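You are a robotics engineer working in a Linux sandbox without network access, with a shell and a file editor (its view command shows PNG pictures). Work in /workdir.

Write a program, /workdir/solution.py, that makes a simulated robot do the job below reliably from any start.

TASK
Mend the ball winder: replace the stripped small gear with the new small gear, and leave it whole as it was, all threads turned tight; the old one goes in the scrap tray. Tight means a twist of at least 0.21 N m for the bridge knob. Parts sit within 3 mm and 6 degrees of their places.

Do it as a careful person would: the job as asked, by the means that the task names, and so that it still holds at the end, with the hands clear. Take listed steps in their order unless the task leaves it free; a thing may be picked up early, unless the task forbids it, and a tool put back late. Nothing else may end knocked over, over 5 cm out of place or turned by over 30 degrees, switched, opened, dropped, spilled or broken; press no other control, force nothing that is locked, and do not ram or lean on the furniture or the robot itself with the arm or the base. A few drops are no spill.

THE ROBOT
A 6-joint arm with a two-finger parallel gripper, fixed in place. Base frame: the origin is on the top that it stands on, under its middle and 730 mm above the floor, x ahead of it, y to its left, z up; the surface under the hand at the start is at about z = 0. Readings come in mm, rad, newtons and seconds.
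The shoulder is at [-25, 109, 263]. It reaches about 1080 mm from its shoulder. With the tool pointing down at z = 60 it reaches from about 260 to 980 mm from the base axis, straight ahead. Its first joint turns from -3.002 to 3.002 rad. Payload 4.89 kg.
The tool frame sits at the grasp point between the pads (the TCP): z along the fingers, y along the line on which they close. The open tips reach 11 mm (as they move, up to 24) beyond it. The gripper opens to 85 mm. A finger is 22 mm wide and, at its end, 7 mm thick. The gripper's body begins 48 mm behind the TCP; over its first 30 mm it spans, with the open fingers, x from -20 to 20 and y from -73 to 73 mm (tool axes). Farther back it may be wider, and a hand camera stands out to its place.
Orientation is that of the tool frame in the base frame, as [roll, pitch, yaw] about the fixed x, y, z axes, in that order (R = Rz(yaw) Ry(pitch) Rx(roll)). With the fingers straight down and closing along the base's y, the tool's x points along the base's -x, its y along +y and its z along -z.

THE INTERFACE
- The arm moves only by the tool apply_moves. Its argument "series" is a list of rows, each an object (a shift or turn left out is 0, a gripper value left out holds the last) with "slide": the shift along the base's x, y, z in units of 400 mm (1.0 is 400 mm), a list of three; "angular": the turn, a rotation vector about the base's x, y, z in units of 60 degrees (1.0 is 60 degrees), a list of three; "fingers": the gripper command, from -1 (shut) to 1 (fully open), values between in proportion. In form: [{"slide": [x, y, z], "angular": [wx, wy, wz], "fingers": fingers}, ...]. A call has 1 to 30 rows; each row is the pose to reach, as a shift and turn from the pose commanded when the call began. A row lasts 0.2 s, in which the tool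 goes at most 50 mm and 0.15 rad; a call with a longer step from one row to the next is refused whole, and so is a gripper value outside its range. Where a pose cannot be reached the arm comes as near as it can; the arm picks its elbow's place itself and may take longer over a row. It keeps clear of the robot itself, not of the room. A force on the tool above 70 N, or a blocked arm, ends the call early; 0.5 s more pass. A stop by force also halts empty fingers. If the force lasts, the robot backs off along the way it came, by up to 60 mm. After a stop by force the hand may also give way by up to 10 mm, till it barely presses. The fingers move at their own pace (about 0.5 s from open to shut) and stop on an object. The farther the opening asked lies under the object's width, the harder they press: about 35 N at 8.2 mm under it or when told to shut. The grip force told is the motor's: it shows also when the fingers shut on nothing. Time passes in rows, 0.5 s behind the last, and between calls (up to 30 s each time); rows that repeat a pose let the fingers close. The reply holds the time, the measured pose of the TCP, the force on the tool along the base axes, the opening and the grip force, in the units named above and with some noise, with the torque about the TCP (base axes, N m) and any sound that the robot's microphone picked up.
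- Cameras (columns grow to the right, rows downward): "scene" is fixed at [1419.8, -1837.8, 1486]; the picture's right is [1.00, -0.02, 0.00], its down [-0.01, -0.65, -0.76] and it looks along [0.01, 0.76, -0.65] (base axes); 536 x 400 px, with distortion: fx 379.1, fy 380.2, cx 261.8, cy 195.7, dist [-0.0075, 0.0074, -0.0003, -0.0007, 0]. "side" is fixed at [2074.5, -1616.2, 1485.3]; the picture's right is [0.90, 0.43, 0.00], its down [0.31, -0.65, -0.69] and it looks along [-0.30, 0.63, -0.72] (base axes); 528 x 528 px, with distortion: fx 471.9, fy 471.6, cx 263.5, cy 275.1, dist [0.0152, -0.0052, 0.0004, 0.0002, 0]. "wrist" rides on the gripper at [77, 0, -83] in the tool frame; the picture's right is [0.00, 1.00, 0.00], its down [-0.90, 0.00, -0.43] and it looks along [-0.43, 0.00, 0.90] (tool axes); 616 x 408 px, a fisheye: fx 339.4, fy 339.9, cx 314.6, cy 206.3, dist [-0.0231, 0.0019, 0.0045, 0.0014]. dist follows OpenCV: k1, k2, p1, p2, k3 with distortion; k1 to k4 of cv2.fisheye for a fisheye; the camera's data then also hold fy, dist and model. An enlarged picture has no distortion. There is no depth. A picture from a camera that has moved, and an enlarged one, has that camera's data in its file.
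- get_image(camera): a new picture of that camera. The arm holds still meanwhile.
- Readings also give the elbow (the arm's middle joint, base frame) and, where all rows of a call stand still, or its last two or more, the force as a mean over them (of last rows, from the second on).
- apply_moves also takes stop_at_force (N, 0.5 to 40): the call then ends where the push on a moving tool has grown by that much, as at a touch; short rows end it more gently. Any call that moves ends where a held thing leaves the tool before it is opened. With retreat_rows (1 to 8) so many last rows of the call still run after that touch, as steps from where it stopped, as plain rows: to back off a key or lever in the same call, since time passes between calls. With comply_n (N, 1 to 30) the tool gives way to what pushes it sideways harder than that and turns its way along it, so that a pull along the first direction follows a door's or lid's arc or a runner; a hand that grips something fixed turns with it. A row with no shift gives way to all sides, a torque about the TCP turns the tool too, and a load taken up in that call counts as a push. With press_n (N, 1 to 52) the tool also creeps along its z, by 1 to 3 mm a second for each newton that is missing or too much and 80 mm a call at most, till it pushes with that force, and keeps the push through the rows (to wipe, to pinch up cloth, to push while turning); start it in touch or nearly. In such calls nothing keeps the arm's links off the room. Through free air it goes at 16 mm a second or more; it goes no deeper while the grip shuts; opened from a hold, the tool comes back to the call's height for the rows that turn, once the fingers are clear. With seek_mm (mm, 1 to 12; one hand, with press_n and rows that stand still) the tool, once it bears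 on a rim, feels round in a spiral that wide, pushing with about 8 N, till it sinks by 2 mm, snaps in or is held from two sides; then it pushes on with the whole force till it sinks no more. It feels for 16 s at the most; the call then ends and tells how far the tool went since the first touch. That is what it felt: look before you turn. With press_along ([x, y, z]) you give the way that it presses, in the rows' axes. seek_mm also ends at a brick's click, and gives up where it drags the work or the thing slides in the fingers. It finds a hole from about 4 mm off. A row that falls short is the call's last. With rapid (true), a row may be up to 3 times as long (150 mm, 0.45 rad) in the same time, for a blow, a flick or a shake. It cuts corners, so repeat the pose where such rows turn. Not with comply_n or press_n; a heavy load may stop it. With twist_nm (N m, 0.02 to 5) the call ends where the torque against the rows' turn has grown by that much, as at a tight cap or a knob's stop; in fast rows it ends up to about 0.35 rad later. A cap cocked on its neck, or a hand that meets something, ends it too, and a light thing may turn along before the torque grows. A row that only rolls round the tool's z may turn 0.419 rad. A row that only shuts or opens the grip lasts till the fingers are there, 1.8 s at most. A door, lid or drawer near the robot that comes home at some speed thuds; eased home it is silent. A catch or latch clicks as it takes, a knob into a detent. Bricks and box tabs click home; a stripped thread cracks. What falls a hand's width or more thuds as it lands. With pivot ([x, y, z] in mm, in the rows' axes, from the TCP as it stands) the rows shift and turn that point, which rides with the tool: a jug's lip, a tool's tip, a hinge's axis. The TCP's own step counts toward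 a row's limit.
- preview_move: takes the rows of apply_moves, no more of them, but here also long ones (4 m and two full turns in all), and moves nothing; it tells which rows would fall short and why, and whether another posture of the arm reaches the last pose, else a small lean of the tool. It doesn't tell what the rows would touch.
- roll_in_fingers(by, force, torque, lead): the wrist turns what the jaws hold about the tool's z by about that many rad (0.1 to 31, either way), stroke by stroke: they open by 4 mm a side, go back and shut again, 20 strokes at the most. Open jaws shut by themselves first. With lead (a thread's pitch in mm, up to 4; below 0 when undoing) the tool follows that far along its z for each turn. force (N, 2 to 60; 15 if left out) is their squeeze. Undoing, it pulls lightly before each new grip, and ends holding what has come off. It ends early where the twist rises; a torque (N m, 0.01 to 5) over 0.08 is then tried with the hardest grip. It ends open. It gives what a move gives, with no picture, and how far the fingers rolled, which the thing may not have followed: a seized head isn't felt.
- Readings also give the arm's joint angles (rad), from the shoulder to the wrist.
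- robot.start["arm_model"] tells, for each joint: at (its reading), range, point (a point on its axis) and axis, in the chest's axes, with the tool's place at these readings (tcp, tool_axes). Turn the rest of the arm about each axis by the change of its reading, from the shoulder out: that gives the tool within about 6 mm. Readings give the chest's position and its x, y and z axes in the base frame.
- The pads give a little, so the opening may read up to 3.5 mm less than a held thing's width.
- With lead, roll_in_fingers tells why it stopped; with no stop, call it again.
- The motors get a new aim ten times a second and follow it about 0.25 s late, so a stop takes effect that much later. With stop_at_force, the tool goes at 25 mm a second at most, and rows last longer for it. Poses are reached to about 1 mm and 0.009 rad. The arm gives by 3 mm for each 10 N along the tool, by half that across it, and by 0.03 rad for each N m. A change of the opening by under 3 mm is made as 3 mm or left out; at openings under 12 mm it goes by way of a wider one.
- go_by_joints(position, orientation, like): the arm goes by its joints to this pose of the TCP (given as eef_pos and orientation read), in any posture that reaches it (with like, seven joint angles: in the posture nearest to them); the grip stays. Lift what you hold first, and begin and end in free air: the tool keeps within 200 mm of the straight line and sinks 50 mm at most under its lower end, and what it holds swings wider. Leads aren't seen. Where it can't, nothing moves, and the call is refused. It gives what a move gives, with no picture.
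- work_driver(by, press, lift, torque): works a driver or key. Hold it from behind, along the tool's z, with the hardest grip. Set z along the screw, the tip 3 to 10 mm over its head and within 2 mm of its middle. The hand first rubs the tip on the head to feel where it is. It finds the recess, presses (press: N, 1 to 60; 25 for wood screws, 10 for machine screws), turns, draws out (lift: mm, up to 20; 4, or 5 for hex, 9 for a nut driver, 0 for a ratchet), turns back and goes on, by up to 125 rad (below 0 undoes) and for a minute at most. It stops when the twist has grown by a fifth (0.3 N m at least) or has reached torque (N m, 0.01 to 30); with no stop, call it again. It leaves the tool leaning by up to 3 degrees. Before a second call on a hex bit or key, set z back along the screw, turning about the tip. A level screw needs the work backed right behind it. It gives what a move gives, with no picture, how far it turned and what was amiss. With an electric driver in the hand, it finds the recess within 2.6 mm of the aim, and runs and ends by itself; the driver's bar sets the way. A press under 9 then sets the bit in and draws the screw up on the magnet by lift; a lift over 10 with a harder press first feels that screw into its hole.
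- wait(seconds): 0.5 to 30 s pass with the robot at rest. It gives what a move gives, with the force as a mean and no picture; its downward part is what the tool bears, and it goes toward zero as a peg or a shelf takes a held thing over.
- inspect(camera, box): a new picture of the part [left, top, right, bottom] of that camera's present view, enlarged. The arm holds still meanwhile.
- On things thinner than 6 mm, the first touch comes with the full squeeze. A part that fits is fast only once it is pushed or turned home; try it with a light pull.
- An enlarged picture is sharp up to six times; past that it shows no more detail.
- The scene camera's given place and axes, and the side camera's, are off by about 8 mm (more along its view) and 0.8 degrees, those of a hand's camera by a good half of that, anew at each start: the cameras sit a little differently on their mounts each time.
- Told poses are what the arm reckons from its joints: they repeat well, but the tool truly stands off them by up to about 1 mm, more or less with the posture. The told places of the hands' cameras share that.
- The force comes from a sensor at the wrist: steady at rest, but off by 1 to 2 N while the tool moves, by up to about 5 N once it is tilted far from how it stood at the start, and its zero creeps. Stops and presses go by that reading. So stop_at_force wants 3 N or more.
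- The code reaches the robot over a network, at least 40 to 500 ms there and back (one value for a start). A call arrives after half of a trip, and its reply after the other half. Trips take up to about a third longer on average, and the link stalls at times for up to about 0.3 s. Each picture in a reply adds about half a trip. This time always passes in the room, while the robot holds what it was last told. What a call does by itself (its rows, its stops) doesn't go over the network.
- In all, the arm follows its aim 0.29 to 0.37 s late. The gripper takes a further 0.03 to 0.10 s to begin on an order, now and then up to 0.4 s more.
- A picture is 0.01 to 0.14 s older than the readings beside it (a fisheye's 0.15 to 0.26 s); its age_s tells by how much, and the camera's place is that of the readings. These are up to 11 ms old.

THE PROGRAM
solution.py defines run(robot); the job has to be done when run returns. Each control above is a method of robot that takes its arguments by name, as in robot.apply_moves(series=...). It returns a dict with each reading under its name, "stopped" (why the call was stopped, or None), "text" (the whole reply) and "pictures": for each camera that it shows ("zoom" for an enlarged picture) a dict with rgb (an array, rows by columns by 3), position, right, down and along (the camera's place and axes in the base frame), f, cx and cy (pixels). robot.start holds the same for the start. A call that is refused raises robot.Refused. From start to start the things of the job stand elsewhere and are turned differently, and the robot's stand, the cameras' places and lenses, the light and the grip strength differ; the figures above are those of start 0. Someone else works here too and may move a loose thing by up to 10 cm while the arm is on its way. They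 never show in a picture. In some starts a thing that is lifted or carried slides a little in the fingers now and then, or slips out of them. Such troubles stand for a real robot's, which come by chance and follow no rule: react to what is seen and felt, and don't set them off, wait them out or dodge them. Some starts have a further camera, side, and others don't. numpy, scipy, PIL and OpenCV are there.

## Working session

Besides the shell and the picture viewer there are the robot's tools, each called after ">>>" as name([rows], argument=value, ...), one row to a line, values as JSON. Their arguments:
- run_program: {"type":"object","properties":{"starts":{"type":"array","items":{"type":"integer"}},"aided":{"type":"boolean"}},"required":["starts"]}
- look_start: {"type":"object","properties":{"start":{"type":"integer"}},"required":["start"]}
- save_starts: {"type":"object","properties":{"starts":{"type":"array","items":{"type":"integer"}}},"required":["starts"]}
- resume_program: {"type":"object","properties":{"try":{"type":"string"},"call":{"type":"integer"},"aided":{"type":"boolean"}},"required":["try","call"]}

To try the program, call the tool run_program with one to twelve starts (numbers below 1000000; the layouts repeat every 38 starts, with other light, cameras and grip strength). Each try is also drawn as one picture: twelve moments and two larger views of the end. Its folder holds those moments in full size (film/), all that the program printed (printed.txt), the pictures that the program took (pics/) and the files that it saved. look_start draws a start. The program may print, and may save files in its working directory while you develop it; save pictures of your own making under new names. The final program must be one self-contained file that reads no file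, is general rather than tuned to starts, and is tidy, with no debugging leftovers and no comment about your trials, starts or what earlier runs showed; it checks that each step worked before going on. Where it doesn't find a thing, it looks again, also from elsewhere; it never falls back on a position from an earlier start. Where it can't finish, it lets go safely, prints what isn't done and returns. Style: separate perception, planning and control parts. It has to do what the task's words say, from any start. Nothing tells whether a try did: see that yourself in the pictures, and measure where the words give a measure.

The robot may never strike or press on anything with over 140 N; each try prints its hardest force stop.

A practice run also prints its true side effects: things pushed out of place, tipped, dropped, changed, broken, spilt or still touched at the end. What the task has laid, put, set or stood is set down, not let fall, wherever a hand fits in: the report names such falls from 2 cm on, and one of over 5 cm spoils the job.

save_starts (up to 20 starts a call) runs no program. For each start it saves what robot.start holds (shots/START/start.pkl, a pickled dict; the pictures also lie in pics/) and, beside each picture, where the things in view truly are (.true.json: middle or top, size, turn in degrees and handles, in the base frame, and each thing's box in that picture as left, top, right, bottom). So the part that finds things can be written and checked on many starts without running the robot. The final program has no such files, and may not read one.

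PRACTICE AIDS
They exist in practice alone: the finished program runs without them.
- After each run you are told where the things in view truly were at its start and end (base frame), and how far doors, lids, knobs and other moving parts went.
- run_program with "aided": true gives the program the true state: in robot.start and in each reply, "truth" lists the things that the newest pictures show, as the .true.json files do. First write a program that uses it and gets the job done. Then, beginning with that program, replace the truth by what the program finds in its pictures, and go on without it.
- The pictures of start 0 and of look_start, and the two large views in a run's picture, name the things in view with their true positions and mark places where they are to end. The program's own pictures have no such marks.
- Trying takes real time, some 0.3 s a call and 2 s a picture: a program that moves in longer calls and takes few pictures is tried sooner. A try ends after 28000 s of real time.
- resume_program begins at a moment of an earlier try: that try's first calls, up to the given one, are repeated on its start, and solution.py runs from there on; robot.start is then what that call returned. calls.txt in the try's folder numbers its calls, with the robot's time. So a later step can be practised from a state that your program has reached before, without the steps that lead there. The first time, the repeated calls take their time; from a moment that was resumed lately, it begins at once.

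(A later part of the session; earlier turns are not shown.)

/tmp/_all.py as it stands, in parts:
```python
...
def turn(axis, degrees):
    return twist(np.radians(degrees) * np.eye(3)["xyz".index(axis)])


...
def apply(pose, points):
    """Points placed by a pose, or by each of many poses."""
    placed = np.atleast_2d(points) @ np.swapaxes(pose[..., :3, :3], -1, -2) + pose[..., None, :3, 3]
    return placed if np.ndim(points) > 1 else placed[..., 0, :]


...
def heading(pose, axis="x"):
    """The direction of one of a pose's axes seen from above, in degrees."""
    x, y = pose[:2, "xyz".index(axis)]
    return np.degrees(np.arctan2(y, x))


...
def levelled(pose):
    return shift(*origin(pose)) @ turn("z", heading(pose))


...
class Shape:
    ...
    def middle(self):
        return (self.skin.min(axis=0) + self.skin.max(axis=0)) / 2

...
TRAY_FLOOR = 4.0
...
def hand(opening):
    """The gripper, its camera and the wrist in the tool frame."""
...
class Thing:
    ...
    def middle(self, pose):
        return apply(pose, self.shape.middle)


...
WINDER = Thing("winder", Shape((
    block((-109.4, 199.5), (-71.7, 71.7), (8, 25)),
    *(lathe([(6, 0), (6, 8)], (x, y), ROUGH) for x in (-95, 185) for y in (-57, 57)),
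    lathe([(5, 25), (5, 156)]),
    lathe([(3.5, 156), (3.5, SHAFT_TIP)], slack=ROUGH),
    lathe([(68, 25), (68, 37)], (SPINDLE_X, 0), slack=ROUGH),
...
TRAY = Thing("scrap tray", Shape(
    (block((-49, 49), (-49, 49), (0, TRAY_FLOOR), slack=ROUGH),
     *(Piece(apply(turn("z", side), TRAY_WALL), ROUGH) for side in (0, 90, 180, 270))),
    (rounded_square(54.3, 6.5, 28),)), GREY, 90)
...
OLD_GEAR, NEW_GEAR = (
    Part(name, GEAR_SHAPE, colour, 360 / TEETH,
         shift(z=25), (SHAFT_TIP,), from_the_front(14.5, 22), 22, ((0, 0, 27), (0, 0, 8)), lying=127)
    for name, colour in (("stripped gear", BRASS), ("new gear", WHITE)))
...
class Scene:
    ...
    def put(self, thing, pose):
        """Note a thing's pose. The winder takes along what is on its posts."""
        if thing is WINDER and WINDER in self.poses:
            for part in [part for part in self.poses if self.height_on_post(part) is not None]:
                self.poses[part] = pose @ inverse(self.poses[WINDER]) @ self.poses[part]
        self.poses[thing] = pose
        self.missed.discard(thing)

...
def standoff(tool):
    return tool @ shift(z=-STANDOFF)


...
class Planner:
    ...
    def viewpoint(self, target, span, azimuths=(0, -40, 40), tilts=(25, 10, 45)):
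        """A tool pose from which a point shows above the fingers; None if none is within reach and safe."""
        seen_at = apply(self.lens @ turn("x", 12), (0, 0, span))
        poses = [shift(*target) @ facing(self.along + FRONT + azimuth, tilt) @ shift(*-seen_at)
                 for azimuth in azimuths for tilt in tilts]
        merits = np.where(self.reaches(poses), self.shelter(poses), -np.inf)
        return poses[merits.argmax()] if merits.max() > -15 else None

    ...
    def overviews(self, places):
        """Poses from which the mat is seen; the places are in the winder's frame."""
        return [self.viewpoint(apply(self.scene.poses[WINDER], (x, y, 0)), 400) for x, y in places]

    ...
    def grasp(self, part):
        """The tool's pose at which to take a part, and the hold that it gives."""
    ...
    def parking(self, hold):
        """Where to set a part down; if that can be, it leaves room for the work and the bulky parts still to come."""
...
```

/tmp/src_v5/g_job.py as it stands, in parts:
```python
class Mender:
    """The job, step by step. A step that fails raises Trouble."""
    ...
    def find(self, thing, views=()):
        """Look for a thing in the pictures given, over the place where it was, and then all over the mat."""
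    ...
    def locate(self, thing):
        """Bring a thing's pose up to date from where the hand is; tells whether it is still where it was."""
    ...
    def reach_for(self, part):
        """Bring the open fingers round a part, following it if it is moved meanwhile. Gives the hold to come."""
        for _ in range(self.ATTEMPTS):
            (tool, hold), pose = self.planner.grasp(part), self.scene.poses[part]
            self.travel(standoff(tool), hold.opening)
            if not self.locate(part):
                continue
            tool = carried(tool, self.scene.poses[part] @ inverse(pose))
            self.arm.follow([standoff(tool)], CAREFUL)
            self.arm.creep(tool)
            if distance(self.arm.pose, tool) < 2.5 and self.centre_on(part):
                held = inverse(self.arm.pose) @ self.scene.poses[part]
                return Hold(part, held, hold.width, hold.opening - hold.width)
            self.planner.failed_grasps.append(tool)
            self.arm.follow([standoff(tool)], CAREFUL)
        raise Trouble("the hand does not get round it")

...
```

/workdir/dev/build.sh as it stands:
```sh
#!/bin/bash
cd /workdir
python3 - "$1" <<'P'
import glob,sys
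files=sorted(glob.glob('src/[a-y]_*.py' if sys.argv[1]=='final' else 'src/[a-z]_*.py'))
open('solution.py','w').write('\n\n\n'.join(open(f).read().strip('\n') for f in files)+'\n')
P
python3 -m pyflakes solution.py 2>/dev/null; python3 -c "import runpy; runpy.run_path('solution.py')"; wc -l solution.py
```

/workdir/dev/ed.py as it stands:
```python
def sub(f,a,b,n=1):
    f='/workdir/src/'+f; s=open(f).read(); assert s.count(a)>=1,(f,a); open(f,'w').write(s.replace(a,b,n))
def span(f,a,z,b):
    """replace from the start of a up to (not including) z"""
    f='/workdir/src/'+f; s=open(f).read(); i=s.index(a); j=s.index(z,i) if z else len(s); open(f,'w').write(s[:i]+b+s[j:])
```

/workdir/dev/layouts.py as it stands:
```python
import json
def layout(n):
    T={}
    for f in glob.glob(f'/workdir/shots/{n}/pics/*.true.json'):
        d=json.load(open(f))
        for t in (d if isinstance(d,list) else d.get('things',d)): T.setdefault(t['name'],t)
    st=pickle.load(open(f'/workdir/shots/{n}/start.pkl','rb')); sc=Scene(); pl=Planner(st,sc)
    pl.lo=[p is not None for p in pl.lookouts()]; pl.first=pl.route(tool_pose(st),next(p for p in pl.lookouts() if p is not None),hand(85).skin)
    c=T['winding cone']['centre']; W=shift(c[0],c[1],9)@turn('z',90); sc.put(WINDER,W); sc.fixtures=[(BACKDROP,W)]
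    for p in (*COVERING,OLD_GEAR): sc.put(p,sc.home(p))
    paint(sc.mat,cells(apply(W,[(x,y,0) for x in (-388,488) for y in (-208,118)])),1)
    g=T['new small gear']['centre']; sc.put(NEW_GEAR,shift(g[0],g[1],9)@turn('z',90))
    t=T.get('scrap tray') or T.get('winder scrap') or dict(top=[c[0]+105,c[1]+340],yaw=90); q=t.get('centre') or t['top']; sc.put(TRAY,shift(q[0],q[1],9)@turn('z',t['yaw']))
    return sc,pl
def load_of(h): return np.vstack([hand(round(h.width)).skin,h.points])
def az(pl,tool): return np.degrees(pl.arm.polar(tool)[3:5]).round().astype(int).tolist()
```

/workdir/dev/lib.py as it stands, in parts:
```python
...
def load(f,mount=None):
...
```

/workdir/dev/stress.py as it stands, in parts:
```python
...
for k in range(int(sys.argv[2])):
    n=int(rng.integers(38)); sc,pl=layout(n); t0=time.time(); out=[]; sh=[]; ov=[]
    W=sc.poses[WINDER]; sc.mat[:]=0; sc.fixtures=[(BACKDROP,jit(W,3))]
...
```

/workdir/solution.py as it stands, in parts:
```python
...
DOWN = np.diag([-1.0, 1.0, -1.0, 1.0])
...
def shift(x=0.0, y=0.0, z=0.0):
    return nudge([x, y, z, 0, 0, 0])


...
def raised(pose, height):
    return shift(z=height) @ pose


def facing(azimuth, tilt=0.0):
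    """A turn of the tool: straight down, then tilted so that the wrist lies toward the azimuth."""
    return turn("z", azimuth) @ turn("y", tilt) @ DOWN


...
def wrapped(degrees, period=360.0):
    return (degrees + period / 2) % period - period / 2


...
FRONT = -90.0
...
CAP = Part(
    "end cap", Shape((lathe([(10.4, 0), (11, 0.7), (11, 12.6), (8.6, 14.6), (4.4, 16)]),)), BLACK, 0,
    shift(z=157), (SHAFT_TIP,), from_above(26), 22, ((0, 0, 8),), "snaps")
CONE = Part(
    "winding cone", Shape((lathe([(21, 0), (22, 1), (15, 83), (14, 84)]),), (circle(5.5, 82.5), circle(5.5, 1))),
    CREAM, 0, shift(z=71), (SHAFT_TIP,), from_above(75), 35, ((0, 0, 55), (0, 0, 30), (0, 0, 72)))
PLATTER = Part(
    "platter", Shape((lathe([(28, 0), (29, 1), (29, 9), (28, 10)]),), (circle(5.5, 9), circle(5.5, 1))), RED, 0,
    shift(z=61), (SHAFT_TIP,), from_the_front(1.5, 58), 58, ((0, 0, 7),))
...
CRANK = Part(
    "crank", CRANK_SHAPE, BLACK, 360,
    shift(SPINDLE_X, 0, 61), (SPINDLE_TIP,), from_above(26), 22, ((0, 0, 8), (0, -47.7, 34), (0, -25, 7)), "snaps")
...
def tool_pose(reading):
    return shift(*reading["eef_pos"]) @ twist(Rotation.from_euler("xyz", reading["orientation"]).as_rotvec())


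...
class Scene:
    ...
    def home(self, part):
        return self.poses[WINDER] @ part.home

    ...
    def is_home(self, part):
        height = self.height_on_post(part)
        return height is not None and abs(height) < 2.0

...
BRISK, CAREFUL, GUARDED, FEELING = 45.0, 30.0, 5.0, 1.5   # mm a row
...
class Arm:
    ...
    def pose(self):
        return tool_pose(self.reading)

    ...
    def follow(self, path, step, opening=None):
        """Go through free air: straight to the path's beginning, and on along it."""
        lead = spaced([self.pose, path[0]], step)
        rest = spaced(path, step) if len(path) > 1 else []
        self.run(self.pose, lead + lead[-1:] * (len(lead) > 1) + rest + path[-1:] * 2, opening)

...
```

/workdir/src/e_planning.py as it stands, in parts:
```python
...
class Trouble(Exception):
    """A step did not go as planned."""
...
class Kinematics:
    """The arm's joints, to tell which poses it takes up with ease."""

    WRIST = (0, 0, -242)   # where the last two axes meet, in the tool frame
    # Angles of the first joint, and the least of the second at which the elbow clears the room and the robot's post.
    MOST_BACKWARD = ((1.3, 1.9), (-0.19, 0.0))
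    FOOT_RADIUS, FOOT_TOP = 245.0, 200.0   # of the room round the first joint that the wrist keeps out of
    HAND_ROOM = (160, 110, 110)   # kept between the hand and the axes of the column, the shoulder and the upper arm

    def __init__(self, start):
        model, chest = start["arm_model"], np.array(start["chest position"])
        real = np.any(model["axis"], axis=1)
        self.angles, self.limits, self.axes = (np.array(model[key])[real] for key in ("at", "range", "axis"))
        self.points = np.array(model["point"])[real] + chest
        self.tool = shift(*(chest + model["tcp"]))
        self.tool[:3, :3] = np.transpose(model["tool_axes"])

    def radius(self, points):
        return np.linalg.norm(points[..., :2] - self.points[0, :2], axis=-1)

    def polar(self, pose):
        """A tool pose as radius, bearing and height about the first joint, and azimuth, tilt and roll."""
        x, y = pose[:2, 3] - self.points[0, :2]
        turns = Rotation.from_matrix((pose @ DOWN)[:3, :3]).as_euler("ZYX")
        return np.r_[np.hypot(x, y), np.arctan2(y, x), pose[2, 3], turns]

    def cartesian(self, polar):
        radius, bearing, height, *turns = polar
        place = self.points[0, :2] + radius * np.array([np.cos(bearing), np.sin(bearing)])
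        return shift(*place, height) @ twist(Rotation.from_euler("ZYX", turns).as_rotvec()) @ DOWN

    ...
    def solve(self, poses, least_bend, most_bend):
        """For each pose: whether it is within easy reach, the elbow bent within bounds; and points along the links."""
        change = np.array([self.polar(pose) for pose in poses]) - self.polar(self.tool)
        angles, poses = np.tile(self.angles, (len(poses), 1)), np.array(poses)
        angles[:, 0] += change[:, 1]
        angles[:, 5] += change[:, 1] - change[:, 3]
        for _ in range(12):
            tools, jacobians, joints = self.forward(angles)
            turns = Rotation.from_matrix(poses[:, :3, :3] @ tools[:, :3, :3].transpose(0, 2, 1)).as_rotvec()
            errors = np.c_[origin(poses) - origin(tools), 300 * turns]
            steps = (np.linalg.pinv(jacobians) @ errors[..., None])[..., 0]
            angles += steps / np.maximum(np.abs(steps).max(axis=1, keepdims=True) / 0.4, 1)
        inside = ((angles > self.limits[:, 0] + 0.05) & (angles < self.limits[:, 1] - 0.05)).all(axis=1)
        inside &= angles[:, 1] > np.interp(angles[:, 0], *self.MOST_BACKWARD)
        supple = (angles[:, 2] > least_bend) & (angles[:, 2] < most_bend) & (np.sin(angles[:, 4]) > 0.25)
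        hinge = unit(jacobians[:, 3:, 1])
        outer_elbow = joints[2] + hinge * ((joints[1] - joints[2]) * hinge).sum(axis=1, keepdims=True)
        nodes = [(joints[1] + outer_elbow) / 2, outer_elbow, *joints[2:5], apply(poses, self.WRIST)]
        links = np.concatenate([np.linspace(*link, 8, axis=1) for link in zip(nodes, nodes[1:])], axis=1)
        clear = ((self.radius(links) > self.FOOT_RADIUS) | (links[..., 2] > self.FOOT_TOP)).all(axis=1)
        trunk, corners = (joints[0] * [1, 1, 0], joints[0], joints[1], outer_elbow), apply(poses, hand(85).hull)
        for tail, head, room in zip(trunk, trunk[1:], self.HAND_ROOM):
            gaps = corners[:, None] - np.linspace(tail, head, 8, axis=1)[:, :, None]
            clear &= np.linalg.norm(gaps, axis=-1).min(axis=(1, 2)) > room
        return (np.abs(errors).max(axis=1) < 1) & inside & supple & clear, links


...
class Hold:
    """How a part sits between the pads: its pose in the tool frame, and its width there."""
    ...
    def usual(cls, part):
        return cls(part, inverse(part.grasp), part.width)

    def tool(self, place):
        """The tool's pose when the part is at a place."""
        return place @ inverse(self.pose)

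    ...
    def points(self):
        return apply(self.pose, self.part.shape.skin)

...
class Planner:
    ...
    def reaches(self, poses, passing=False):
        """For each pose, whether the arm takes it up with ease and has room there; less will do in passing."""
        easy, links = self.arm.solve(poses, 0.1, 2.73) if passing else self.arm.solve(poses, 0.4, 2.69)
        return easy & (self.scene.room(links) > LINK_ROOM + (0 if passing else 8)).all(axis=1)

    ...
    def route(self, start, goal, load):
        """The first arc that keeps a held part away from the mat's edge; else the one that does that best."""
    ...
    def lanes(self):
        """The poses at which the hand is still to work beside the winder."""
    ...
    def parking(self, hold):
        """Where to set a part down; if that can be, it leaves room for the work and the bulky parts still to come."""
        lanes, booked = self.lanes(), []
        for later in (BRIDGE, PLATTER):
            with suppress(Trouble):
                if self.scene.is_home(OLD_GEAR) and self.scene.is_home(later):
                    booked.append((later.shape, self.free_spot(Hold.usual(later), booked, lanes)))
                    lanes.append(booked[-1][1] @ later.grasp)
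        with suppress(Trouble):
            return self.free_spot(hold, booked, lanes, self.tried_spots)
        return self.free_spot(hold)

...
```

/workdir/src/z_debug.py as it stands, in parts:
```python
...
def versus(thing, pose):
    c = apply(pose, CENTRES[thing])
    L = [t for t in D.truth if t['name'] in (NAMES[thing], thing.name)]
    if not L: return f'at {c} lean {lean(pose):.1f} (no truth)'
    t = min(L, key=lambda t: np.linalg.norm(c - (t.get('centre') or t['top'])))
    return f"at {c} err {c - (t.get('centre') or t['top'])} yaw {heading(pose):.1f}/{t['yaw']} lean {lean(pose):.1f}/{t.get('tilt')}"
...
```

>>> resume_program(try="061_start282", call=528)

```text
start 282: the program ran to its end; ended at 1062 s after 0 calls; force stops 0; side effects: winder crank is still touched; picture: runs/063_start282/film.png
truly, at the start (base frame, mm): wooden gear middle [265.0, 525.0, 58.0], turned 90.0 degrees; new small gear middle [305.0, 228.0, 27.0], turned -136.0 degrees; gear bridge middle [265.0, 486.0, 61.0], turned 90.0 degrees; platter middle [265.0, 430.0, 75.0], turned 90.0 degrees; winding cone middle [265.0, 430.0, 122.0], turned 90.0 degrees; bridge knob middle [265.0, 362.0, 75.0], turned 90.0 degrees; bridge knob middle [265.0, 610.0, 75.0], turned 90.0 degrees; winder crank middle [288.0, 525.0, 95.0], turned 90.0 degrees; end cap middle [265.0, 430.0, 174.0], turned 90.0 degrees; stripped small gear middle [265.0, 430.0, 52.0], turned 90.0 degrees; winder scrap top [370.0, 770.0, 13.0], turned 90.0 degrees; ball winder leaflet middle [5.0, 481.0, 213.0], turned 90.0 degrees; ball winder base middle [265.0, 475.0, 93.0], turned 90.0 degrees
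truly, at the end (base frame, mm): wooden gear middle [263.0, 525.0, 58.0], turned 89.0 degrees; new small gear middle [262.0, 430.0, 52.0], turned -140.0 degrees; gear bridge middle [263.0, 486.0, 61.0], turned 89.0 degrees; platter middle [403.0, 248.0, 14.0], turned 90.0 degrees; winding cone middle [416.0, 128.0, 51.0], turned 90.0 degrees; bridge knob middle [261.0, 362.0, 75.0], turned 142.0 degrees; bridge knob middle [265.0, 610.0, 75.0], turned 127.0 degrees; winder crank middle [319.0, 611.0, 132.0], turned -40.0 degrees; end cap middle [212.0, 692.0, 17.0], turned 90.0 degrees; stripped small gear middle [370.0, 771.0, 31.0], turned 49.0 degrees; winder scrap top [371.0, 771.0, 13.0], turned 90.0 degrees; scrap tray middle [371.0, 771.0, 23.0], turned 90.0 degrees; ball winder kit board middle [310.0, 481.0, 5.0], turned 90.0 degrees; ball winder base middle [263.0, 475.0, 93.0], turned 89.0 degrees; ball winder leaflet middle [5.0, 481.0, 213.0], turned 90.0 degrees; bearing knob middle [188.0, 510.0, -214.0], turned 90.0 degrees
clock: 1062.3
eef_pos: [334.1, 629.0, 134.2]
orientation: [3.133, 0.007, 0.883]
ft_force: [0.2, 0.1, -0.4]
torque: [0.01, 0.0, -0.01]
width: 22.1
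gripper_force: 41.3
joint angles: [0.965, 0.644, 0.0, 1.541, 2.176, 1.578, -3.058]
elbow: [199.2, 214.0, 602.9]
out of reach, approached as far as the arm can: row 11 (row 11: joint 6 at its end (1 is at the shoulder); short by 3.0 mm and 0.07 rad)
joints allow a turn about the tool's z of: [6.109, 0.0]
chest position: [-0.2, -0.2, 263.1]
chest axes: [[1.0, 0.0, 0.0], [0.0, 1.0, 0.0], [0.0, 0.0, 1.0]]
```

```bash
cd /workdir && dev/build.sh final && cmp solution.py /tmp/final_v6.py && echo restored; rm -rf runs/063*/pics runs/061*/pics; n=$(grep -n "PUT_ON new gear" runs/062_start274/log.txt | head -1 | cut -d: -f1); sed -n "$n,+125p" runs/062_start274/log.txt | grep -v "SEARCH.*tray" | sed 's/  */ /g; s/(no truth)//' | awk '/\. apply/ && !/asked/ {next} {print}' | cut -c1-190
```

```text
1967 solution.py
restored
[318 684s] PUT_ON new gear
[321 689s] inhand v_0321 new gear 0.75 slid [-0.3 -0.2 0.3 0. -0. -0. ] at [265. 429.3 208.8] lean 0.3 
[321 689s] sight v_0321 winder 0.93 moved [ 0.1 -0. 0.3] at [265.6 473.7 92.6] lean 0.0 
[322 692s] SLIDE_ON 2.0 new gear
[328 711s] . apply 15 {'stop_at_force': 7} p [278.6 429.4 72.3] o [ 1 55] f [ 0.8 -1.7 1.5] tz -0.21 w 21.6 42.8 stopped in row 12: the force on the tool changed by as much as was asked; the
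[331 716s] sight v_0331 winder 0.82 moved [ 0.2 0.1 -0.3] at [265.8 473.9 92.3] lean 0.0 
[331 716s] onpost v_0331 new gear 0.70 [-0. -0.5 2.2 0. 0. -0.8] at [266.4 428.8 53.9] lean 0.0 
[331 716s] SEARCH v_0331 1 new gear 0.73 at [267. 428.7 55.6] lean 0.0 
[331 716s] TROUBLE it does not sit in its place <- _run_module_as_main/_run_code/<module>/run/run/move/put_on
[331 716s] RECOVER new gear 
[331 716s] FIND new gear 
[333 721s] SEARCH v_0333 1 new gear 0.59 at [267.2 428.9 61.1] lean 0.0 
[333 721s] EXAMINE new gear at [267.2 428.9 61.1] lean 0.0 
[345 741s] SEARCH v_0345 8 new gear 0.83 at [266. 429.3 51.6] lean 0.0 
[349 766s] TAKE new gear 
[349 766s] grasp new gear [278.6 429.2 71.1] [-0.3 55. ] w 22 rest lean 0 usual
[352 772s] sight v_0352 winder 0.81 moved [-0.2 0. -0. ] at [265.6 473.9 92.2] lean 0.0 
[352 772s] onpost v_0352 new gear 0.74 [-0. -0.6 2.2 0. 0. -0.7] at [266.2 428.8 53.9] lean 0.0 
[352 772s] SEARCH v_0352 1 new gear 0.71 at [265.7 428.7 52.4] lean 0.0 
[356 780s] sight v_0356 new gear 0.76 moved [-0.3 0.3 -1. ] at [265.9 429.1 52.9] lean 0.0 
[356 780s] SEARCH v_0356 2 new gear 0.83 at [265.8 429.2 28.4] lean 179.6 
[362 797s] inhand v_0362 new gear 0.75 slid [ 0.2 -0.7 0.4 0.1 -0.1 0.1] at [265.1 428.9 207.7] lean 0.4 
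[362 797s] PUT_ON new gear
[365 800s] inhand v_0365 new gear 0.74 slid [-0.2 -0. 0.1 0.1 -0. -0. ] at [266.1 428.7 208.6] lean 0.2 
[365 800s] sight v_0365 winder 0.93 moved [-0.3 -0. 0.3] at [265.4 473.9 92.5] lean 0.0 
[366 803s] SLIDE_ON 2.0 new gear
[372 822s] . apply 15 {'stop_at_force': 7} p [278.6 429.6 72.4] o [ 0 55] f [ 0.5 -2. 2.4] tz -0.25 w 21.6 42.9 stopped in row 12: the force on the tool changed by as much as was asked; the 
[375 827s] sight v_0375 winder 0.76 moved [ 0.4 -0.1 -0.2] at [265.8 473.8 92.3] lean 0.0 
[375 827s] onpost v_0375 new gear 0.63 [ 0.1 -0.5 2.6 0. 0. -0.7] at [266.3 428.9 54.4] lean 0.0 
[375 827s] SEARCH v_0375 1 new gear 0.67 at [266.9 428.8 55.9] lean 0.0 
[375 827s] TROUBLE it does not sit in its place <- _run_module_as_main/_run_code/<module>/run/run/move/put_on
[375 827s] RECOVER new gear 
[375 827s] FIND new gear 
[377 832s] SEARCH v_0377 1 new gear 0.63 at [267.2 428.9 61.1] lean 0.0 
[377 832s] EXAMINE new gear at [267.2 428.9 61.1] lean 0.0 
[389 852s] SEARCH v_0389 8 new gear 0.83 at [265.8 429.3 51.8] lean 0.0 
[393 876s] TAKE new gear 
[393 876s] grasp new gear [278.4 429.2 71.3] [-0.4 55. ] w 22 rest lean 0 usual
[396 882s] sight v_0396 winder 0.76 moved [-0.1 0.1 0. ] at [265.7 473.8 92.3] lean 0.0 
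[396 882s] onpost v_0396 new gear 0.66 [-0. -0.4 2.4 0. 0. -0.7] at [266.1 428.8 54.2] lean 0.0 
[396 882s] SEARCH v_0396 1 new gear 0.68 at [266.3 428.8 54.4] lean 0.0 
[400 890s] sight v_0400 new gear 0.76 moved [-0.5 0.3 -1.1] at [265.6 429.1 53.1] lean 0.0 
[400 890s] SEARCH v_0400 2 new gear 0.83 at [265.5 429.2 28.5] lean 179.7 
[406 906s] inhand v_0406 new gear 0.76 slid [-0.3 -0.6 0.2 1.3 -0.3 -1.2] at [265.3 428.8 208.2] lean 0.3 
[406 906s] PUT_ON new gear
[409 909s] inhand v_0409 new gear 0.74 slid [ 0.1 0.3 -0.1 0.2 -0. 0.2] at [265.4 428.9 208.1] lean 0.6 
[409 909s] sight v_0409 winder 0.91 moved [-0. 0.3 0.3] at [265.7 474.1 92.6] lean 0.0 
[410 911s] SLIDE_ON 2.0 new gear
[416 931s] . apply 15 {'stop_at_force': 7} p [278.2 429.2 72.5] o [-2 55] f [ 0.5 -1.8 2. ] tz -0.2 w 21.6 42.2 stopped in row 12: the force on the tool changed by as much as was asked; the 
[419 935s] sight v_0419 winder 0.78 moved [ 0.1 -0.4 0.1] at [265.8 473.7 92.7] lean 0.0 
[419 935s] onpost v_0419 new gear 0.56 [-0.2 0.2 0.6 0. 0. -0.3] at [265.5 428.6 52.7] lean 0.0 
[419 935s] SEARCH v_0419 1 new gear 0.61 at [266.3 428.7 54.3] lean 0.0 
[419 935s] TAKE gear bridge 
[419 935s] grasp gear bridge [301.8 235.8 31.6] [0. 0.] w 44 rest lean 0 usual
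[422 944s] sight v_0422 gear bridge 1.00 moved [ 0.2 0.3 -0. ] at [321. 236.2 13.6] lean 0.0 
[426 950s] sight v_0426 gear bridge 0.99 moved [-0.2 -0.1 0.2] at [320.8 236. 13.7] lean 0.0 
[431 956s] inhand v_0431 gear bridge 0.99 slid [ 0.1 -0.9 -0.1 0. -0.2 -0.1] at [320.3 235.1 28.3] lean 0.2 
[431 956s] PUT_ON gear bridge
[434 962s] inhand v_0434 gear bridge 0.94 slid [-0.2 -0.3 -0.3 0. 0.1 0.1] at [266.1 484.9 196.6] lean 0.2 
[434 962s] sight v_0434 winder 0.92 moved [-0.3 -0. -0.2] at [265.4 473.7 92.5] lean 0.0 
```

```bash
cd /workdir && cat src/c_perception.py | sed -n 95,213p; grep -n "^def \|^class " src/d_z_search.py; grep -n "def wrapped" -A4 src/a_geometry.py; grep -n "def between" -A6 src/a_geometry.py
```

```text
def within(colours, bounds):
    low, high = np.moveaxis(np.float32(bounds), -1, 0)
    return ((colours > low) & (colours < high)).all(axis=-1)


def edge_points(view, shape, pose, others):
    """Visible points, evenly spaced in the picture, on a shape's edges; and the edges' directions and slack."""
    eye = apply(inverse(pose), origin(view.camera))
    lines = [(piece.outline(eye), piece.slack) for piece in shape.pieces if piece.slack < ROUGH]
    lines += [(np.stack([mark, np.roll(mark, -1, axis=0)], axis=1), EXACT) for mark in shape.marks]
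    starts, ends = np.vstack([segments for segments, _ in lines]).transpose(1, 0, 2)
    slack = np.concatenate([np.full(len(segments), slack) for segments, slack in lines])
    lengths = view.focal[0] * np.linalg.norm(unit(ends - eye) - unit(starts - eye), axis=1)
    stations = np.arange(1.0, lengths.sum(), 3.0 if view.fisheye else 6.0)
    leg = np.searchsorted(np.cumsum(lengths), stations)
    points = ends[leg] + (starts - ends)[leg] * ((np.cumsum(lengths)[leg] - stations) / lengths[leg])[:, None]
    shown = view.visible(apply(pose, points + 2.0 * unit(eye - points)), [(shape, pose), *others])
    return points[shown], unit(ends - starts)[leg][shown], slack[leg][shown]


@dataclass
class Edges:
    """Points of a shape, each with the nearby edge of a picture that it should lie on."""
    view: View
    points: np.ndarray
    normals: np.ndarray
    targets: np.ndarray
    noise: np.ndarray
    strength: np.ndarray

    def misses(self, pose, camera):
        """The distances to the edges, in units of the noise to be expected."""
        pixels = self.view.project(apply(pose, self.points), camera)
        return ((pixels - self.targets) * self.normals).sum(axis=1) / self.noise


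def match_edges(view, shape, pose, others, reach):
    """Search across a shape's projected edges, `reach` mm to either side, for the picture's edges."""
    points, directions, slack = edge_points(view, shape, pose, others)
    if len(points) < 8:
        return None
    pixels = view.project(apply(pose, points))
    along = unit(view.project(apply(pose, points + 0.1 * directions)) - pixels)
    normals = np.c_[along[:, 1], -along[:, 0]]
    scale = view.focal[0] / np.linalg.norm(apply(pose, points) - origin(view.camera), axis=1)
    span = np.maximum(reach * scale, 2.5)
    offsets = np.arange(-np.ceil(span.max()) - 2, np.ceil(span.max()) + 2.1, 0.5)
    across = pixels[:, None] + offsets[:, None] * normals[:, None]
    profile = sum(sample(view.lab, across + side * along[:, None]) for side in (-1.5, 0, 1.5)) / 3
    steep = np.linalg.norm(profile[:, 4:] - profile[:, :-4], axis=2) / 2
    offsets, rows = offsets[2:-2], np.arange(len(points))
    crest = (steep > np.roll(steep, 1, axis=1)) & (steep >= np.roll(steep, -1, axis=1))
    crest[:, [0, -1]] = False
    merit = crest * np.sqrt(steep) * np.exp(-(offsets / span[:, None]) ** 2)
    best = np.clip(merit.argmax(axis=1), 1, len(offsets) - 2)
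    before, peak, after = (steep[rows, best + k] for k in (-1, 0, 1))
    found = offsets[best] + np.clip(0.25 * (after - before) / np.maximum(2 * peak - before - after, 1e-6), -0.5, 0.5)
    strength = np.clip((peak - 0.6) / 1.5, 0, 1) * crest[rows, best]
    return Edges(view, points, normals, pixels + found[:, None] * normals, np.hypot(0.35, slack * scale), strength)


@dataclass
class Fit:
    pose: np.ndarray
    support: float
    mount: np.ndarray


POSSIBLE, SURE, LIKELY, CERTAIN = 0.3, 0.5, 0.7, 0.85   # grades of support
NO_FIT = Fit(LEVEL, 0.0, LEVEL)


def best_of(fits):
    return max(fits, key=lambda fit: fit.support, default=NO_FIT)


def fit_edges(views, shapes, pose, freedom, reaches, others=(), pivot=None, mount_freedom=(0,) * 6):
    """Move a group of shapes until its edges lie on those of the pictures.

    `shapes` holds (shape, pose in the group) pairs. `freedom` tells how far the group may be off,
    in mm and degrees along and about the axes of `pivot`; `mount_freedom` the same for the camera.
    `support` in the result is the share of visible edge points that the pictures confirm.
    """
    spread = np.r_[freedom, mount_freedom] * np.tile(np.repeat([1, np.pi / 180], 3), 2)
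    free = np.flatnonzero(spread)
    pivot = pose if pivot is None else pivot
    relative, first_mount = inverse(pivot) @ pose, views[0].mount

    def unpack(values):
        step = np.zeros(12)
        step[free] = values * spread[free]
        return pivot @ nudge(step[:6]) @ relative, first_mount @ nudge(step[6:])

    def misses(values):
        group, mount = unpack(values)
        return np.concatenate([edges.misses(group @ place, edges.view.told @ mount) for edges, place in matches])

    values, support = np.zeros(len(free)), 0.0
    for reach in reaches:
        group, mount = unpack(values)
        placed = [(shape, group @ place) for shape, place in shapes]
        matches = []
        for view in views:
            view.mount = mount
            for index, (shape, place) in enumerate(shapes):
                edges = match_edges(view, shape, group @ place, [*others, *placed[:index], *placed[index + 1:]], reach)
                matches += [(edges, place)] if edges else []
        if not matches:
            return Fit(pose, 0.0, first_mount)
        strength = np.concatenate([edges.strength for edges, _ in matches])
        slopes = np.stack([misses(values + step) - misses(values) for step in 1e-3 * np.eye(len(free))], axis=1) / 1e-3
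        for width in np.geomspace(max(3 * reach, 1.5), max(0.6 * reach, 1.0), 6):
            errors = misses(values)
            weighted = slopes.T * (0.1 * strength / (1 + (errors / width) ** 2) ** 2)
            values = values - np.linalg.solve(weighted @ slopes + np.eye(len(free)), weighted @ errors + values)
        support = np.mean((np.abs(misses(values)) < 2.5) * strength)
    return Fit(unpack(values)[0], support, unpack(values)[1])


3:class Clues:
52:def distinct(features, count, spacing):
61:def climb(rate, thing, poses, freedom, count, axes=LEVEL, settle=lambda poses: poses):
79:def candidates(clues, scene, ruled_out=()):
114:def likeness(views, thing, pose, others):
127:def refit(views, solids, guess, freedom, others, pivot=None, starts=(LEVEL,)):
137:def judged(fit, views, thing, others):
143:def sight(views, scene, thing, guess):
156:def sight_on_post(views, scene, part, height=0.0):
163:def sight_in_hand(views, scene, part, held):
181:def sight_closely(fit, views, thing, others):
188:def cuts_tray(scene, part, pose):
196:def search(views, scene, thing, ruled_out=(), hunches=()):
219:def stands(fit, views, scene, thing):
227:def is_hidden(view, scene, thing):
233:def is_gone(view, scene, thing):
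243:def calibrate(views, guess):
252:def search_winder(view):
99:def wrapped(degrees, period=360.0):
100-    return (degrees + period / 2) % period - period / 2
101-
102-
103-def between(start, end):
103:def between(start, end):
104-    """The shift and the rotation vector, in base axes, that lead from one pose to another."""
105-    return origin(end) - origin(start), Rotation.from_matrix(end[:3, :3] @ start[:3, :3].T).as_rotvec()
106-
107-
108-def moved(pose, slide, rotvec=(0, 0, 0)):
109-    """A pose shifted, and turned about its own origin, in base axes."""
```

```bash
cd /workdir && export OMP_NUM_THREADS=1; cp -r src /tmp/src_v6; cat > /tmp/p3.py <<'E'
exec(open('/workdir/dev/ed.py').read())
f='e_planning.py'
sub(f,'''        """A tool pose as radius, bearing and height about the first joint, and azimuth, tilt and roll."""
        x, y = pose[:2, 3] - self.points[0, :2]
        turns = Rotation.from_matrix((pose @ DOWN)[:3, :3]).as_euler("ZYX")
        return np.r_[np.hypot(x, y), np.arctan2(y, x), pose[2, 3], turns]
''','''        """A tool pose as radius, bearing and height about the first joint, and azimuth, tilt and roll.

        Like the last joint, the azimuth keeps within half a turn of the bearing.
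        """
        x, y = pose[:2, 3] - self.points[0, :2]
        bearing = np.arctan2(y, x)
        azimuth, tilt, roll = Rotation.from_matrix((pose @ DOWN)[:3, :3]).as_euler("ZYX")
        return np.array([np.hypot(x, y), bearing, pose[2, 3], bearing + wrapped(azimuth - bearing, 2 * np.pi), tilt, roll])
''')
sub(f,'''        return np.array([np.hypot(x, y), bearing, pose[2, 3], bearing + wrapped(azimuth - bearing, 2 * np.pi), tilt, roll])
''','''        azimuth = bearing + wrapped(azimuth - bearing, 2 * np.pi)
        return np.array([np.hypot(x, y), bearing, pose[2, 3], azimuth, tilt, roll])
''')
sub(f,'''    FOOT_RADIUS, FOOT_TOP =''','''    MOST_TWIST = 2.8   # between azimuth and bearing; near half a turn it is unclear which way the wrist is wound
    FOOT_RADIUS, FOOT_TOP =''')
sub(f,'''        change = np.array([self.polar(pose) for pose in poses]) - self.polar(self.tool)
        angles, poses =''','''        polars = np.array([self.polar(pose) for pose in poses])
        change = polars - self.polar(self.tool)
        angles, poses =''')
sub(f,'''        supple = (angles''','''        inside &= np.abs(polars[:, 3] - polars[:, 1]) < self.MOST_TWIST
        supple = (angles''')
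sub('g_job.py','''        self.locate(part)
        if not self.scene.is_home(part):
            raise Trouble("it does not sit''','''        self.locate(part)
        if not self.scene.is_home(part):
            self.find(part)
        if not self.scene.is_home(part):
            raise Trouble("it does not sit''')
E
python3 /tmp/p3.py; dev/build.sh final; cat > /tmp/e9.py <<'E'
exec(open('/workdir/dev/lib.py').read()); exec(open('/workdir/dev/layouts.py').read())
sc,pl=layout(16); h=Hold.usual(CRANK); del sc.poses[CRANK]
for q in (CAP,CONE,PLATTER): del sc.poses[q]
goal=h.tool(raised(sc.home(CRANK),26))
for a in (179,180.5,183,205,-100,-105):
    s=shift(367,667,50)@facing(pl.along+FRONT+a); P=pl.route(s,goal,load_of(h))
    print(a,pl.reaches([s]),np.degrees([pl.arm.polar(p)[3] for p in P[::len(P)//5]]).round(),pl.reaches(P,True).all())
print([az(pl,tool_pose(pickle.load(open(f'/workdir/shots/{n}/start.pkl','rb'))))[0] for n in range(38)])
E
python3 /tmp/e9.py; python3 /tmp/e6.py | grep -A2 grasp; cat >> solution.py <<'E'


def run(robot):
    m = Mender(robot)
    k = m.planner.arm
    at = lambda a: k.cartesian(np.r_[k.polar(robot.start and tool_pose(robot.start))[:3], np.radians(a), 0, 0])
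    for a, b in ((0, -100), (-100, 205), (205, -100), (-100, 0)):
        try:
            m.arm.follow([at(x) for x in np.linspace(a, b, 60)], BRISK)
        except Trouble as e:
            print(e)
        print(b, np.degrees(k.polar(m.arm.pose)[[1, 3]]).round(), m.arm.reading["joint angles"])
E
```

```text
1977 solution.py
179 [ True] [179. 143. 107.  72.  36.   0.] True
180.5 [ True] [180. 144. 108.  72.  36.   0.] True
183 [ True] [183. 146. 109.  72.  35.] True
205 [ True] [205. 166. 126.  87.  47.   8.] True
-100 [False] [-100.  -80.  -61.  -41.  -22.   -2.] False
-105 [False] [-105.  -85.  -65.  -46.  -26.   -6.] False
[0, 0, 0, 0, 0, 0, 0, 0, 0, 0, 0, 0, 0, 0, 0, 0, 0, 0, 0, 0, 0, 0, 0, 0, 0, 0, 0, 0, 0, 0, 0, 0, 0, 0, 0, 0, 0, 0]
grasp [0, 55] [221.2   0.8  30.7] True 0.013490438461303711
52
44
--
grasp [0, 55] [222.7   0.7  30.7] True 0.012230396270751953
54
46
```

>>> run_program(starts=[0])

```text
start 0: the program ran to its end; ended at 27 s after 6 calls; force stops 0; side effects: none; picture: runs/064_start0/film.png
truly, at the start (base frame, mm): wooden gear middle [265.0, 525.0, 58.0], turned 90.0 degrees; new small gear middle [453.0, 254.0, 27.0], turned -142.0 degrees; gear bridge middle [265.0, 486.0, 61.0], turned 90.0 degrees; platter middle [265.0, 430.0, 75.0], turned 90.0 degrees; winding cone middle [265.0, 430.0, 122.0], turned 90.0 degrees; bridge knob middle [265.0, 362.0, 75.0], turned 90.0 degrees; bridge knob middle [265.0, 610.0, 75.0], turned 90.0 degrees; winder crank middle [288.0, 525.0, 95.0], turned 90.0 degrees; end cap middle [265.0, 430.0, 174.0], turned 90.0 degrees; stripped small gear middle [265.0, 430.0, 52.0], turned 90.0 degrees; winder scrap top [370.0, 770.0, 13.0], turned 90.0 degrees; ball winder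 base middle [265.0, 475.0, 93.0], turned 90.0 degrees; ball winder kit board middle [310.0, 480.0, 5.0], turned 90.0 degrees; ball winder leaflet middle [7.0, 480.0, 213.0], turned 90.0 degrees
truly, at the end (base frame, mm): wooden gear middle [265.0, 525.0, 58.0], turned 90.0 degrees; new small gear middle [453.0, 254.0, 27.0], turned -142.0 degrees; gear bridge middle [265.0, 486.0, 61.0], turned 90.0 degrees; platter middle [265.0, 430.0, 75.0], turned 90.0 degrees; winding cone middle [265.0, 430.0, 122.0], turned 90.0 degrees; bridge knob middle [265.0, 362.0, 75.0], turned 90.0 degrees; bridge knob middle [265.0, 610.0, 75.0], turned 90.0 degrees; winder crank middle [288.0, 525.0, 95.0], turned 90.0 degrees; end cap middle [265.0, 430.0, 174.0], turned 90.0 degrees; stripped small gear middle [265.0, 430.0, 52.0], turned 90.0 degrees; winder scrap top [370.0, 770.0, 13.0], turned 90.0 degrees; ball winder base middle [265.0, 475.0, 93.0], turned 90.0 degrees; ball winder kit board middle [310.0, 480.0, 5.0], turned 90.0 degrees; ball winder leaflet middle [7.0, 480.0, 213.0], turned 90.0 degrees
-100 [  52. -100.] [0.661, 0.129, 0.0, 1.677, 1.806, 1.571, 2.405]
205 [ 52. 205.] [0.663, 0.129, 0.0, 1.676, 1.803, 1.573, -2.916]
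-100 [  52. -100.] [0.66, 0.126, 0.0, 1.679, 1.808, 1.571, 2.405]
0 [52. -0.] [0.661, 0.127, 0.0, 1.679, 1.805, 1.571, 0.661]
```

```bash
cd /workdir && export OMP_NUM_THREADS=1; dev/build.sh final; rm -rf runs/064*/pics; (timeout 540 python3 dev/droptest.py 8 2 > /tmp/d8.txt 2>&1 &); timeout 540 python3 dev/stress.py 41 24 | sed 's/ov \[2, 2, 2, 2, 2, 2, 2\]//' | cut -c1-150; sleep 100; cat /tmp/d8.txt | cut -c1-150 | tr '\n' ';'; awk 'length>120' solution.py | wc -l
```

```text
1977 solution.py
0 25 [265. 380.] [415. 317.] 13s [(236, 716, 0), (368, 128, -40), 'PINCH platter'] shelter [60, 60, 60, 60, 56, 60, 60] 
1 36 [265. 430.] [443. 173.] 11s [(320, 248, 0), (404, 464, 0)] shelter [60, 60, 60, 60, 60, 60, 60] 
2 25 [265. 380.] [415. 317.] 11s [(404, 584, 0), (368, 128, -41)] shelter [60, 60, 60, 40, 56, 60, 60] 
3 37 [265. 430.] [298. 148.] 11s [(320, 248, 0), (404, 476, 0)] shelter [60, 60, 60, 60, 56, 60, 60] 
4 29 [265. 430.] [319. 270.] 17s [(404, 224, 1), (404, 428, 0)] shelter [60, 60, 60, 60, 44, 34, 60] 
5 16 [265. 430.] [273. 269.] 15s [(368, 236, 0), (404, 464, 0)] shelter [60, 60, 60, 60, 46, 44, 60] 
6 35 [265. 430.] [405. 209.] 12s [(236, 764, 0), (404, 500, 0), 'PINCH platter'] shelter [60, 56, 60, 60, 60, 60, 60] 
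7 9 [265. 430.] [394. 223.] 13s [(404, 128, 0), (416, 464, 0)] shelter [60, 60, 60, 60, 44, 60, 56] 
8 7 [265. 380.] [391. 114.] 12s [(344, 200, 15), (416, 416, 0)] shelter [60, 60, 60, 36, 42, 44, 56] 
9 22 [265. 430.] [439. 163.] 11s [(320, 248, 0), (404, 452, 0)] shelter [60, 60, 60, 60, 60, 46, 60] 
10 8 [265. 430.] [424. 334.] 11s [(404, 644, -15), (320, 236, -90)] shelter [60, 60, 60, 60, 60, 60, 60] 
11 1 [265. 430.] [381. 216.] 11s [(392, 116, 0), (404, 488, 0)] shelter [60, 56, 60, 60, 60, 60, 60] 
12 28 [265. 430.] [331. 258.] 14s [(404, 176, 0), (404, 476, 0)] shelter [56, 60, 60, 60, 60, 44, 60] 
13 4 [265. 430.] [284. 253.] 15s [(380, 236, 0), (404, 464, 0)] shelter [60, 60, 60, 60, 46, 32, 60] 
14 11 [265. 380.] [389. 429.] 15s [(236, 728, 0), (404, 212, 0)] shelter [58, 60, 60, 60, 44, 60, 60] 
15 15 [265. 430.] [388. 183.] 13s [(296, 236, 0), (404, 476, 0)] shelter [56, 60, 60, 60, 56, 60, 60] 
16 18 [215. 480.] [403. 378.] 8s [(356, 476, 0), (OutOfReach('the arm finds no way there'), 'gear bridge')] shelter [60, 60, 58, 60, 60, 60] ov [2, 2,
17 4 [265. 430.] [359. 180.] 13s [(236, 764, 0), (404, 500, 1), 'PINCH platter'] shelter [60, 60, 60, 48, 56, 44, 60] 
18 30 [215. 480.] [392. 287.] 8s [(236, 296, -15), (OutOfReach('the arm finds no way there'), 'gear bridge')] shelter [60, 60, 60, 60, 60, 54] ov [2, 
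19 13 [265. 380.] [368. 196.] 21s [(404, 104, 0), (404, 404, 0)] shelter [60, 60, 60, 36, 60, 32, 60] 
20 4 [265. 430.] [316. 166.] 13s [(392, 248, 0), (404, 476, 0)] shelter [60, 60, 60, 60, 60, 56, 60] 
21 24 [265. 430.] [400. 378.] 12s [(404, 644, -14), (320, 248, -90)] shelter [60, 60, 60, 60, 60, 58, 60] 
22 24 [265. 430.] [421. 419.] 15s [(308, 236, 0), (404, 200, 0)] shelter [60, 56, 60, 60, 60, 60, 60] 
23 30 [215. 480.] [382. 341.] 10s [(356, 512, -15), (OutOfReach('the arm finds no way there'), 'gear bridge')] shelter [60, 60, 58, 50, 60, 54] ov [2,
15 winding cone 95 [294.  70.  19.] az 29 3s ['the arm finds no way there'];('end cap', 87) [2, 2];('end cap', 180) [3, 3];('end cap', 0) [2, 1];('winding cone', 95) [2, 0];('platter', 0) [1, 1];('crank', 87) [2, 3, 2, 2];('crank', 140) [2, 3];('crank', 0) [2, 1];('right bridge knob', 40) [2, 2];('right bridge knob', 90) [2, 2];('right bridge knob', 180) [3, 3];('right bridge knob', 0) [1, 1];('gear bridge', 0) [1, 1];('new gear', 90) [1, 1];('new gear', 127) [2, 2];('new gear', 180) [3, 3];('new gear', 0) [1, 1];0
```

```bash
cd /workdir && export OMP_NUM_THREADS=1; cat > /tmp/p4.py <<'E'
exec(open('/workdir/dev/ed.py').read())
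f='e_planning.py'
sub(f,'''    MOST_TWIST = 2.8   # between azimuth and bearing; near half a turn it is unclear which way the wrist is wound
''','''    MOST_TWIST = 2.9   # of the last joint; nearer to half a turn, a pose does not tell which way it is wound
''')
sub(f,'''        self.tool[:3, :3] = np.transpose(model["tool_axes"])
''','''        self.tool[:3, :3] = np.transpose(model["tool_axes"])
        x, y = self.tool[:2, 3] - self.points[0, :2]
        self.lag = np.arctan2(y, x) - self.angles[0]   # of the first joint behind the tool's bearing
''')
sub(f,'''        Like the last joint, the azimuth keeps within half a turn of the bearing.
''','''        The azimuth keeps within half a turn of the arm's direction, as the last joint does.
''')
sub(f,'''        azimuth = bearing + wrapped(azimuth - bearing, 2 * np.pi)
''','''        azimuth = bearing - self.lag + wrapped(azimuth - bearing + self.lag, 2 * np.pi)
''')
sub(f,'''        polars = np.array([self.polar(pose) for pose in poses])
        change = polars - self.polar(self.tool)
''','''        change = np.array([self.polar(pose) for pose in poses]) - self.polar(self.tool)
''')
sub(f,'''        inside &= np.abs(polars[:, 3] - polars[:, 1]) < self.MOST_TWIST
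''','')
sub(f,'''        for _ in range(12):
            tools''','''        inside = np.abs(angles[:, 5]) < self.MOST_TWIST
        for _ in range(12):
            tools''')
sub(f,'''        inside = ((angles > self.limits''','''        inside &= ((angles > self.limits''')
sub(f,'''        lanes, booked = self.lanes(), []
''','''        lanes, booked = self.lanes(), []
        if TRAY in self.scene.poses:
            booked.append((OLD_GEAR.shape, raised(self.scene.poses[TRAY], TRAY_FLOOR)))
''')
E
python3 /tmp/p4.py; dev/build.sh final; python3 /tmp/e9.py | head -6; (timeout 560 python3 dev/stress.py 42 36 > /tmp/s42.txt 2>&1 &); timeout 540 python3 dev/stress.py 41 36 > /tmp/s41.txt; sleep 15; wc -l /tmp/s41.txt /tmp/s42.txt; grep -h -E "PINCH|Reach|Trouble|NOSPOT|Error" /tmp/s41.txt /tmp/s42.txt | cut -c1-170; cat /tmp/s41.txt /tmp/s42.txt | awk '{print $2}' | sort -un | tr '\n' ' '
```

```text
1980 solution.py
179 [ True] [179. 143. 107.  72.  36.  -0.] True
180.5 [ True] [180. 144. 108.  72.  36.  -0.] True
183 [ True] [183. 146. 109.  72.  35.] True
205 [ True] [205. 166. 126.  87.  47.   8.] True
-100 [ True] [-100.  -80.  -61.  -41.  -22.   -2.] True
-105 [ True] [-105.  -85.  -65.  -46.  -26.   -6.] True
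  36 /tmp/s41.txt
  36 /tmp/s42.txt
  72 total
18 11 [265. 380.] [389. 429.] 16s [(308, 188, 0), (404, 212, 0), 'PINCH left bridge knob', 'PINCH right bridge knob'] shelter [60, 60, 60, 60, 58, 42, 60] ov [2, 2, 2, 2,
0 1 2 3 4 5 6 7 8 9 10 11 14 15 16 17 18 19 20 21 22 23 25 27 28 29 30 31 32 33 34 35 36 37 
```

```bash
cd /workdir && export OMP_NUM_THREADS=1; (timeout 560 python3 dev/droptest.py 8 2 > /tmp/d8.txt 2>&1 &); sed 's/n=int(rng.integers(38))/n=(12,13,24,26,18,30,11,5)[k\/\/2%8]/' dev/stress.py > /tmp/stress2.py; timeout 500 python3 /tmp/stress2.py 43 16 | sed 's/ov \[2, 2, 2, 2, 2, 2, 2\]//; s/shelter.*//' ; sleep 120; cut -c1-150 /tmp/d8.txt | tr '\n' ';'
```

```text
0 12 [265. 430.] [415. 210.] 14s [(392, 680, -15), (404, 464, 0)] 
1 12 [265. 430.] [346. 245.] 12s [(380, 152, 0), (404, 488, -1)] 
2 13 [265. 380.] [411. 220.] 12s [(392, 128, 0), (416, 440, 0)] 
3 13 [265. 380.] [427. 174.] 14s [(404, 80, 0), (416, 440, 0)] 
4 24 [265. 430.] [421. 419.] 11s [(308, 236, 0), (404, 200, 0)] 
5 24 [265. 430.] [414. 510.] 17s [(308, 236, 0), (404, 308, 0)] 
6 26 [265. 430.] [329. 145.] 10s [(320, 248, 0), (404, 452, 0)] 
7 26 [265. 430.] [357. 115.] 15s [(320, 248, 0), (404, 464, 0)] 
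8 18 [215. 480.] [403. 378.] 9s [(356, 188, 0), (272, 284, -90)] 
9 18 [215. 480.] [346. 336.] 9s [(356, 476, 0), (284, 236, -90)] 
10 30 [215. 480.] [392. 287.] 9s [(236, 296, -15), (356, 512, 0)] 
11 30 [215. 480.] [308. 264.] 10s [(356, 164, -1), (356, 536, 0)] 
12 11 [265. 380.] [389. 429.] 13s [(404, 596, -14), (404, 212, 0)] 
13 11 [265. 380.] [410. 342.] 10s [(404, 68, 0), (332, 188, -90)] 
14 5 [265. 480.] [442. 335.] 11s [(272, 284, 0), (404, 548, 0)] 
15 5 [265. 480.] [374. 302.] 9s [(224, 164, 0), (320, 224, 65)] 
15 winding cone 95 [294.  70.  19.] az 29 2s ['the arm finds no way there'];('end cap', 87) [2, 2];('end cap', 180) [3, 3];('end cap', 0) [2, 1];('winding cone', 95) [2, 0];('platter', 0) [1, 1];('crank', 87) [2, 2, 2, 2];('crank', 140) [2, 3];('crank', 0) [2, 1];('right bridge knob', 40) [2, 2];('right bridge knob', 90) [2, 2];('right bridge knob', 180) [3, 3];('right bridge knob', 0) [1, 1];('gear bridge', 0) [1, 1];('new gear', 90) [1, 1];('new gear', 127) [2, 2];('new gear', 180) [3, 3];('new gear', 0) [1, 1];
```

```bash
cd /workdir && export OMP_NUM_THREADS=1; cat > /tmp/e10.py <<'E'
exec(open('/workdir/dev/lib.py').read()); exec(open('/workdir/dev/layouts.py').read())
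sc,pl=layout(15); W=sc.poses[WINDER]; p=CONE
h=Hold.usual(CAP); del sc.poses[CAP]; sc.put(CAP,levelled(pl.parking(h)))
pose=shift(*apply(W,(294,70,0))[:2],0)@turn('z',119)@turn('x',95)@shift(*-p.shape.middle); pose=raised(pose,9-apply(pose,p.shape.skin)[:,2].min()); print(heading(pose,'z'))
sc.put(p,pose); view=pl.viewpoint(p.middle(pose),250); view=view if view is not None else pl.overviews([(45,0)])[0]
for k in range(5):
    sc.put(p,pose); tool,h=pl.grasp(p); stage='to'
    try:
        pl.route(view,standoff(tool),hand(h.opening).skin); del sc.poses[p]; stage='carry'
        place=pl.parking(h); pl.route(raised(tool,15),h.tool(raised(place,18)),load_of(h)); stage='ok'
    except Trouble as e: pass
    print(az(pl,tool),stage); pl.failed_grasps.append(tool)
E
python3 /tmp/e10.py
```

```text
28.999999999999996
[209, -30] carry
[209, -30] carry
[29, 30] ok
[29, 30] ok
[209, -30] carry
```

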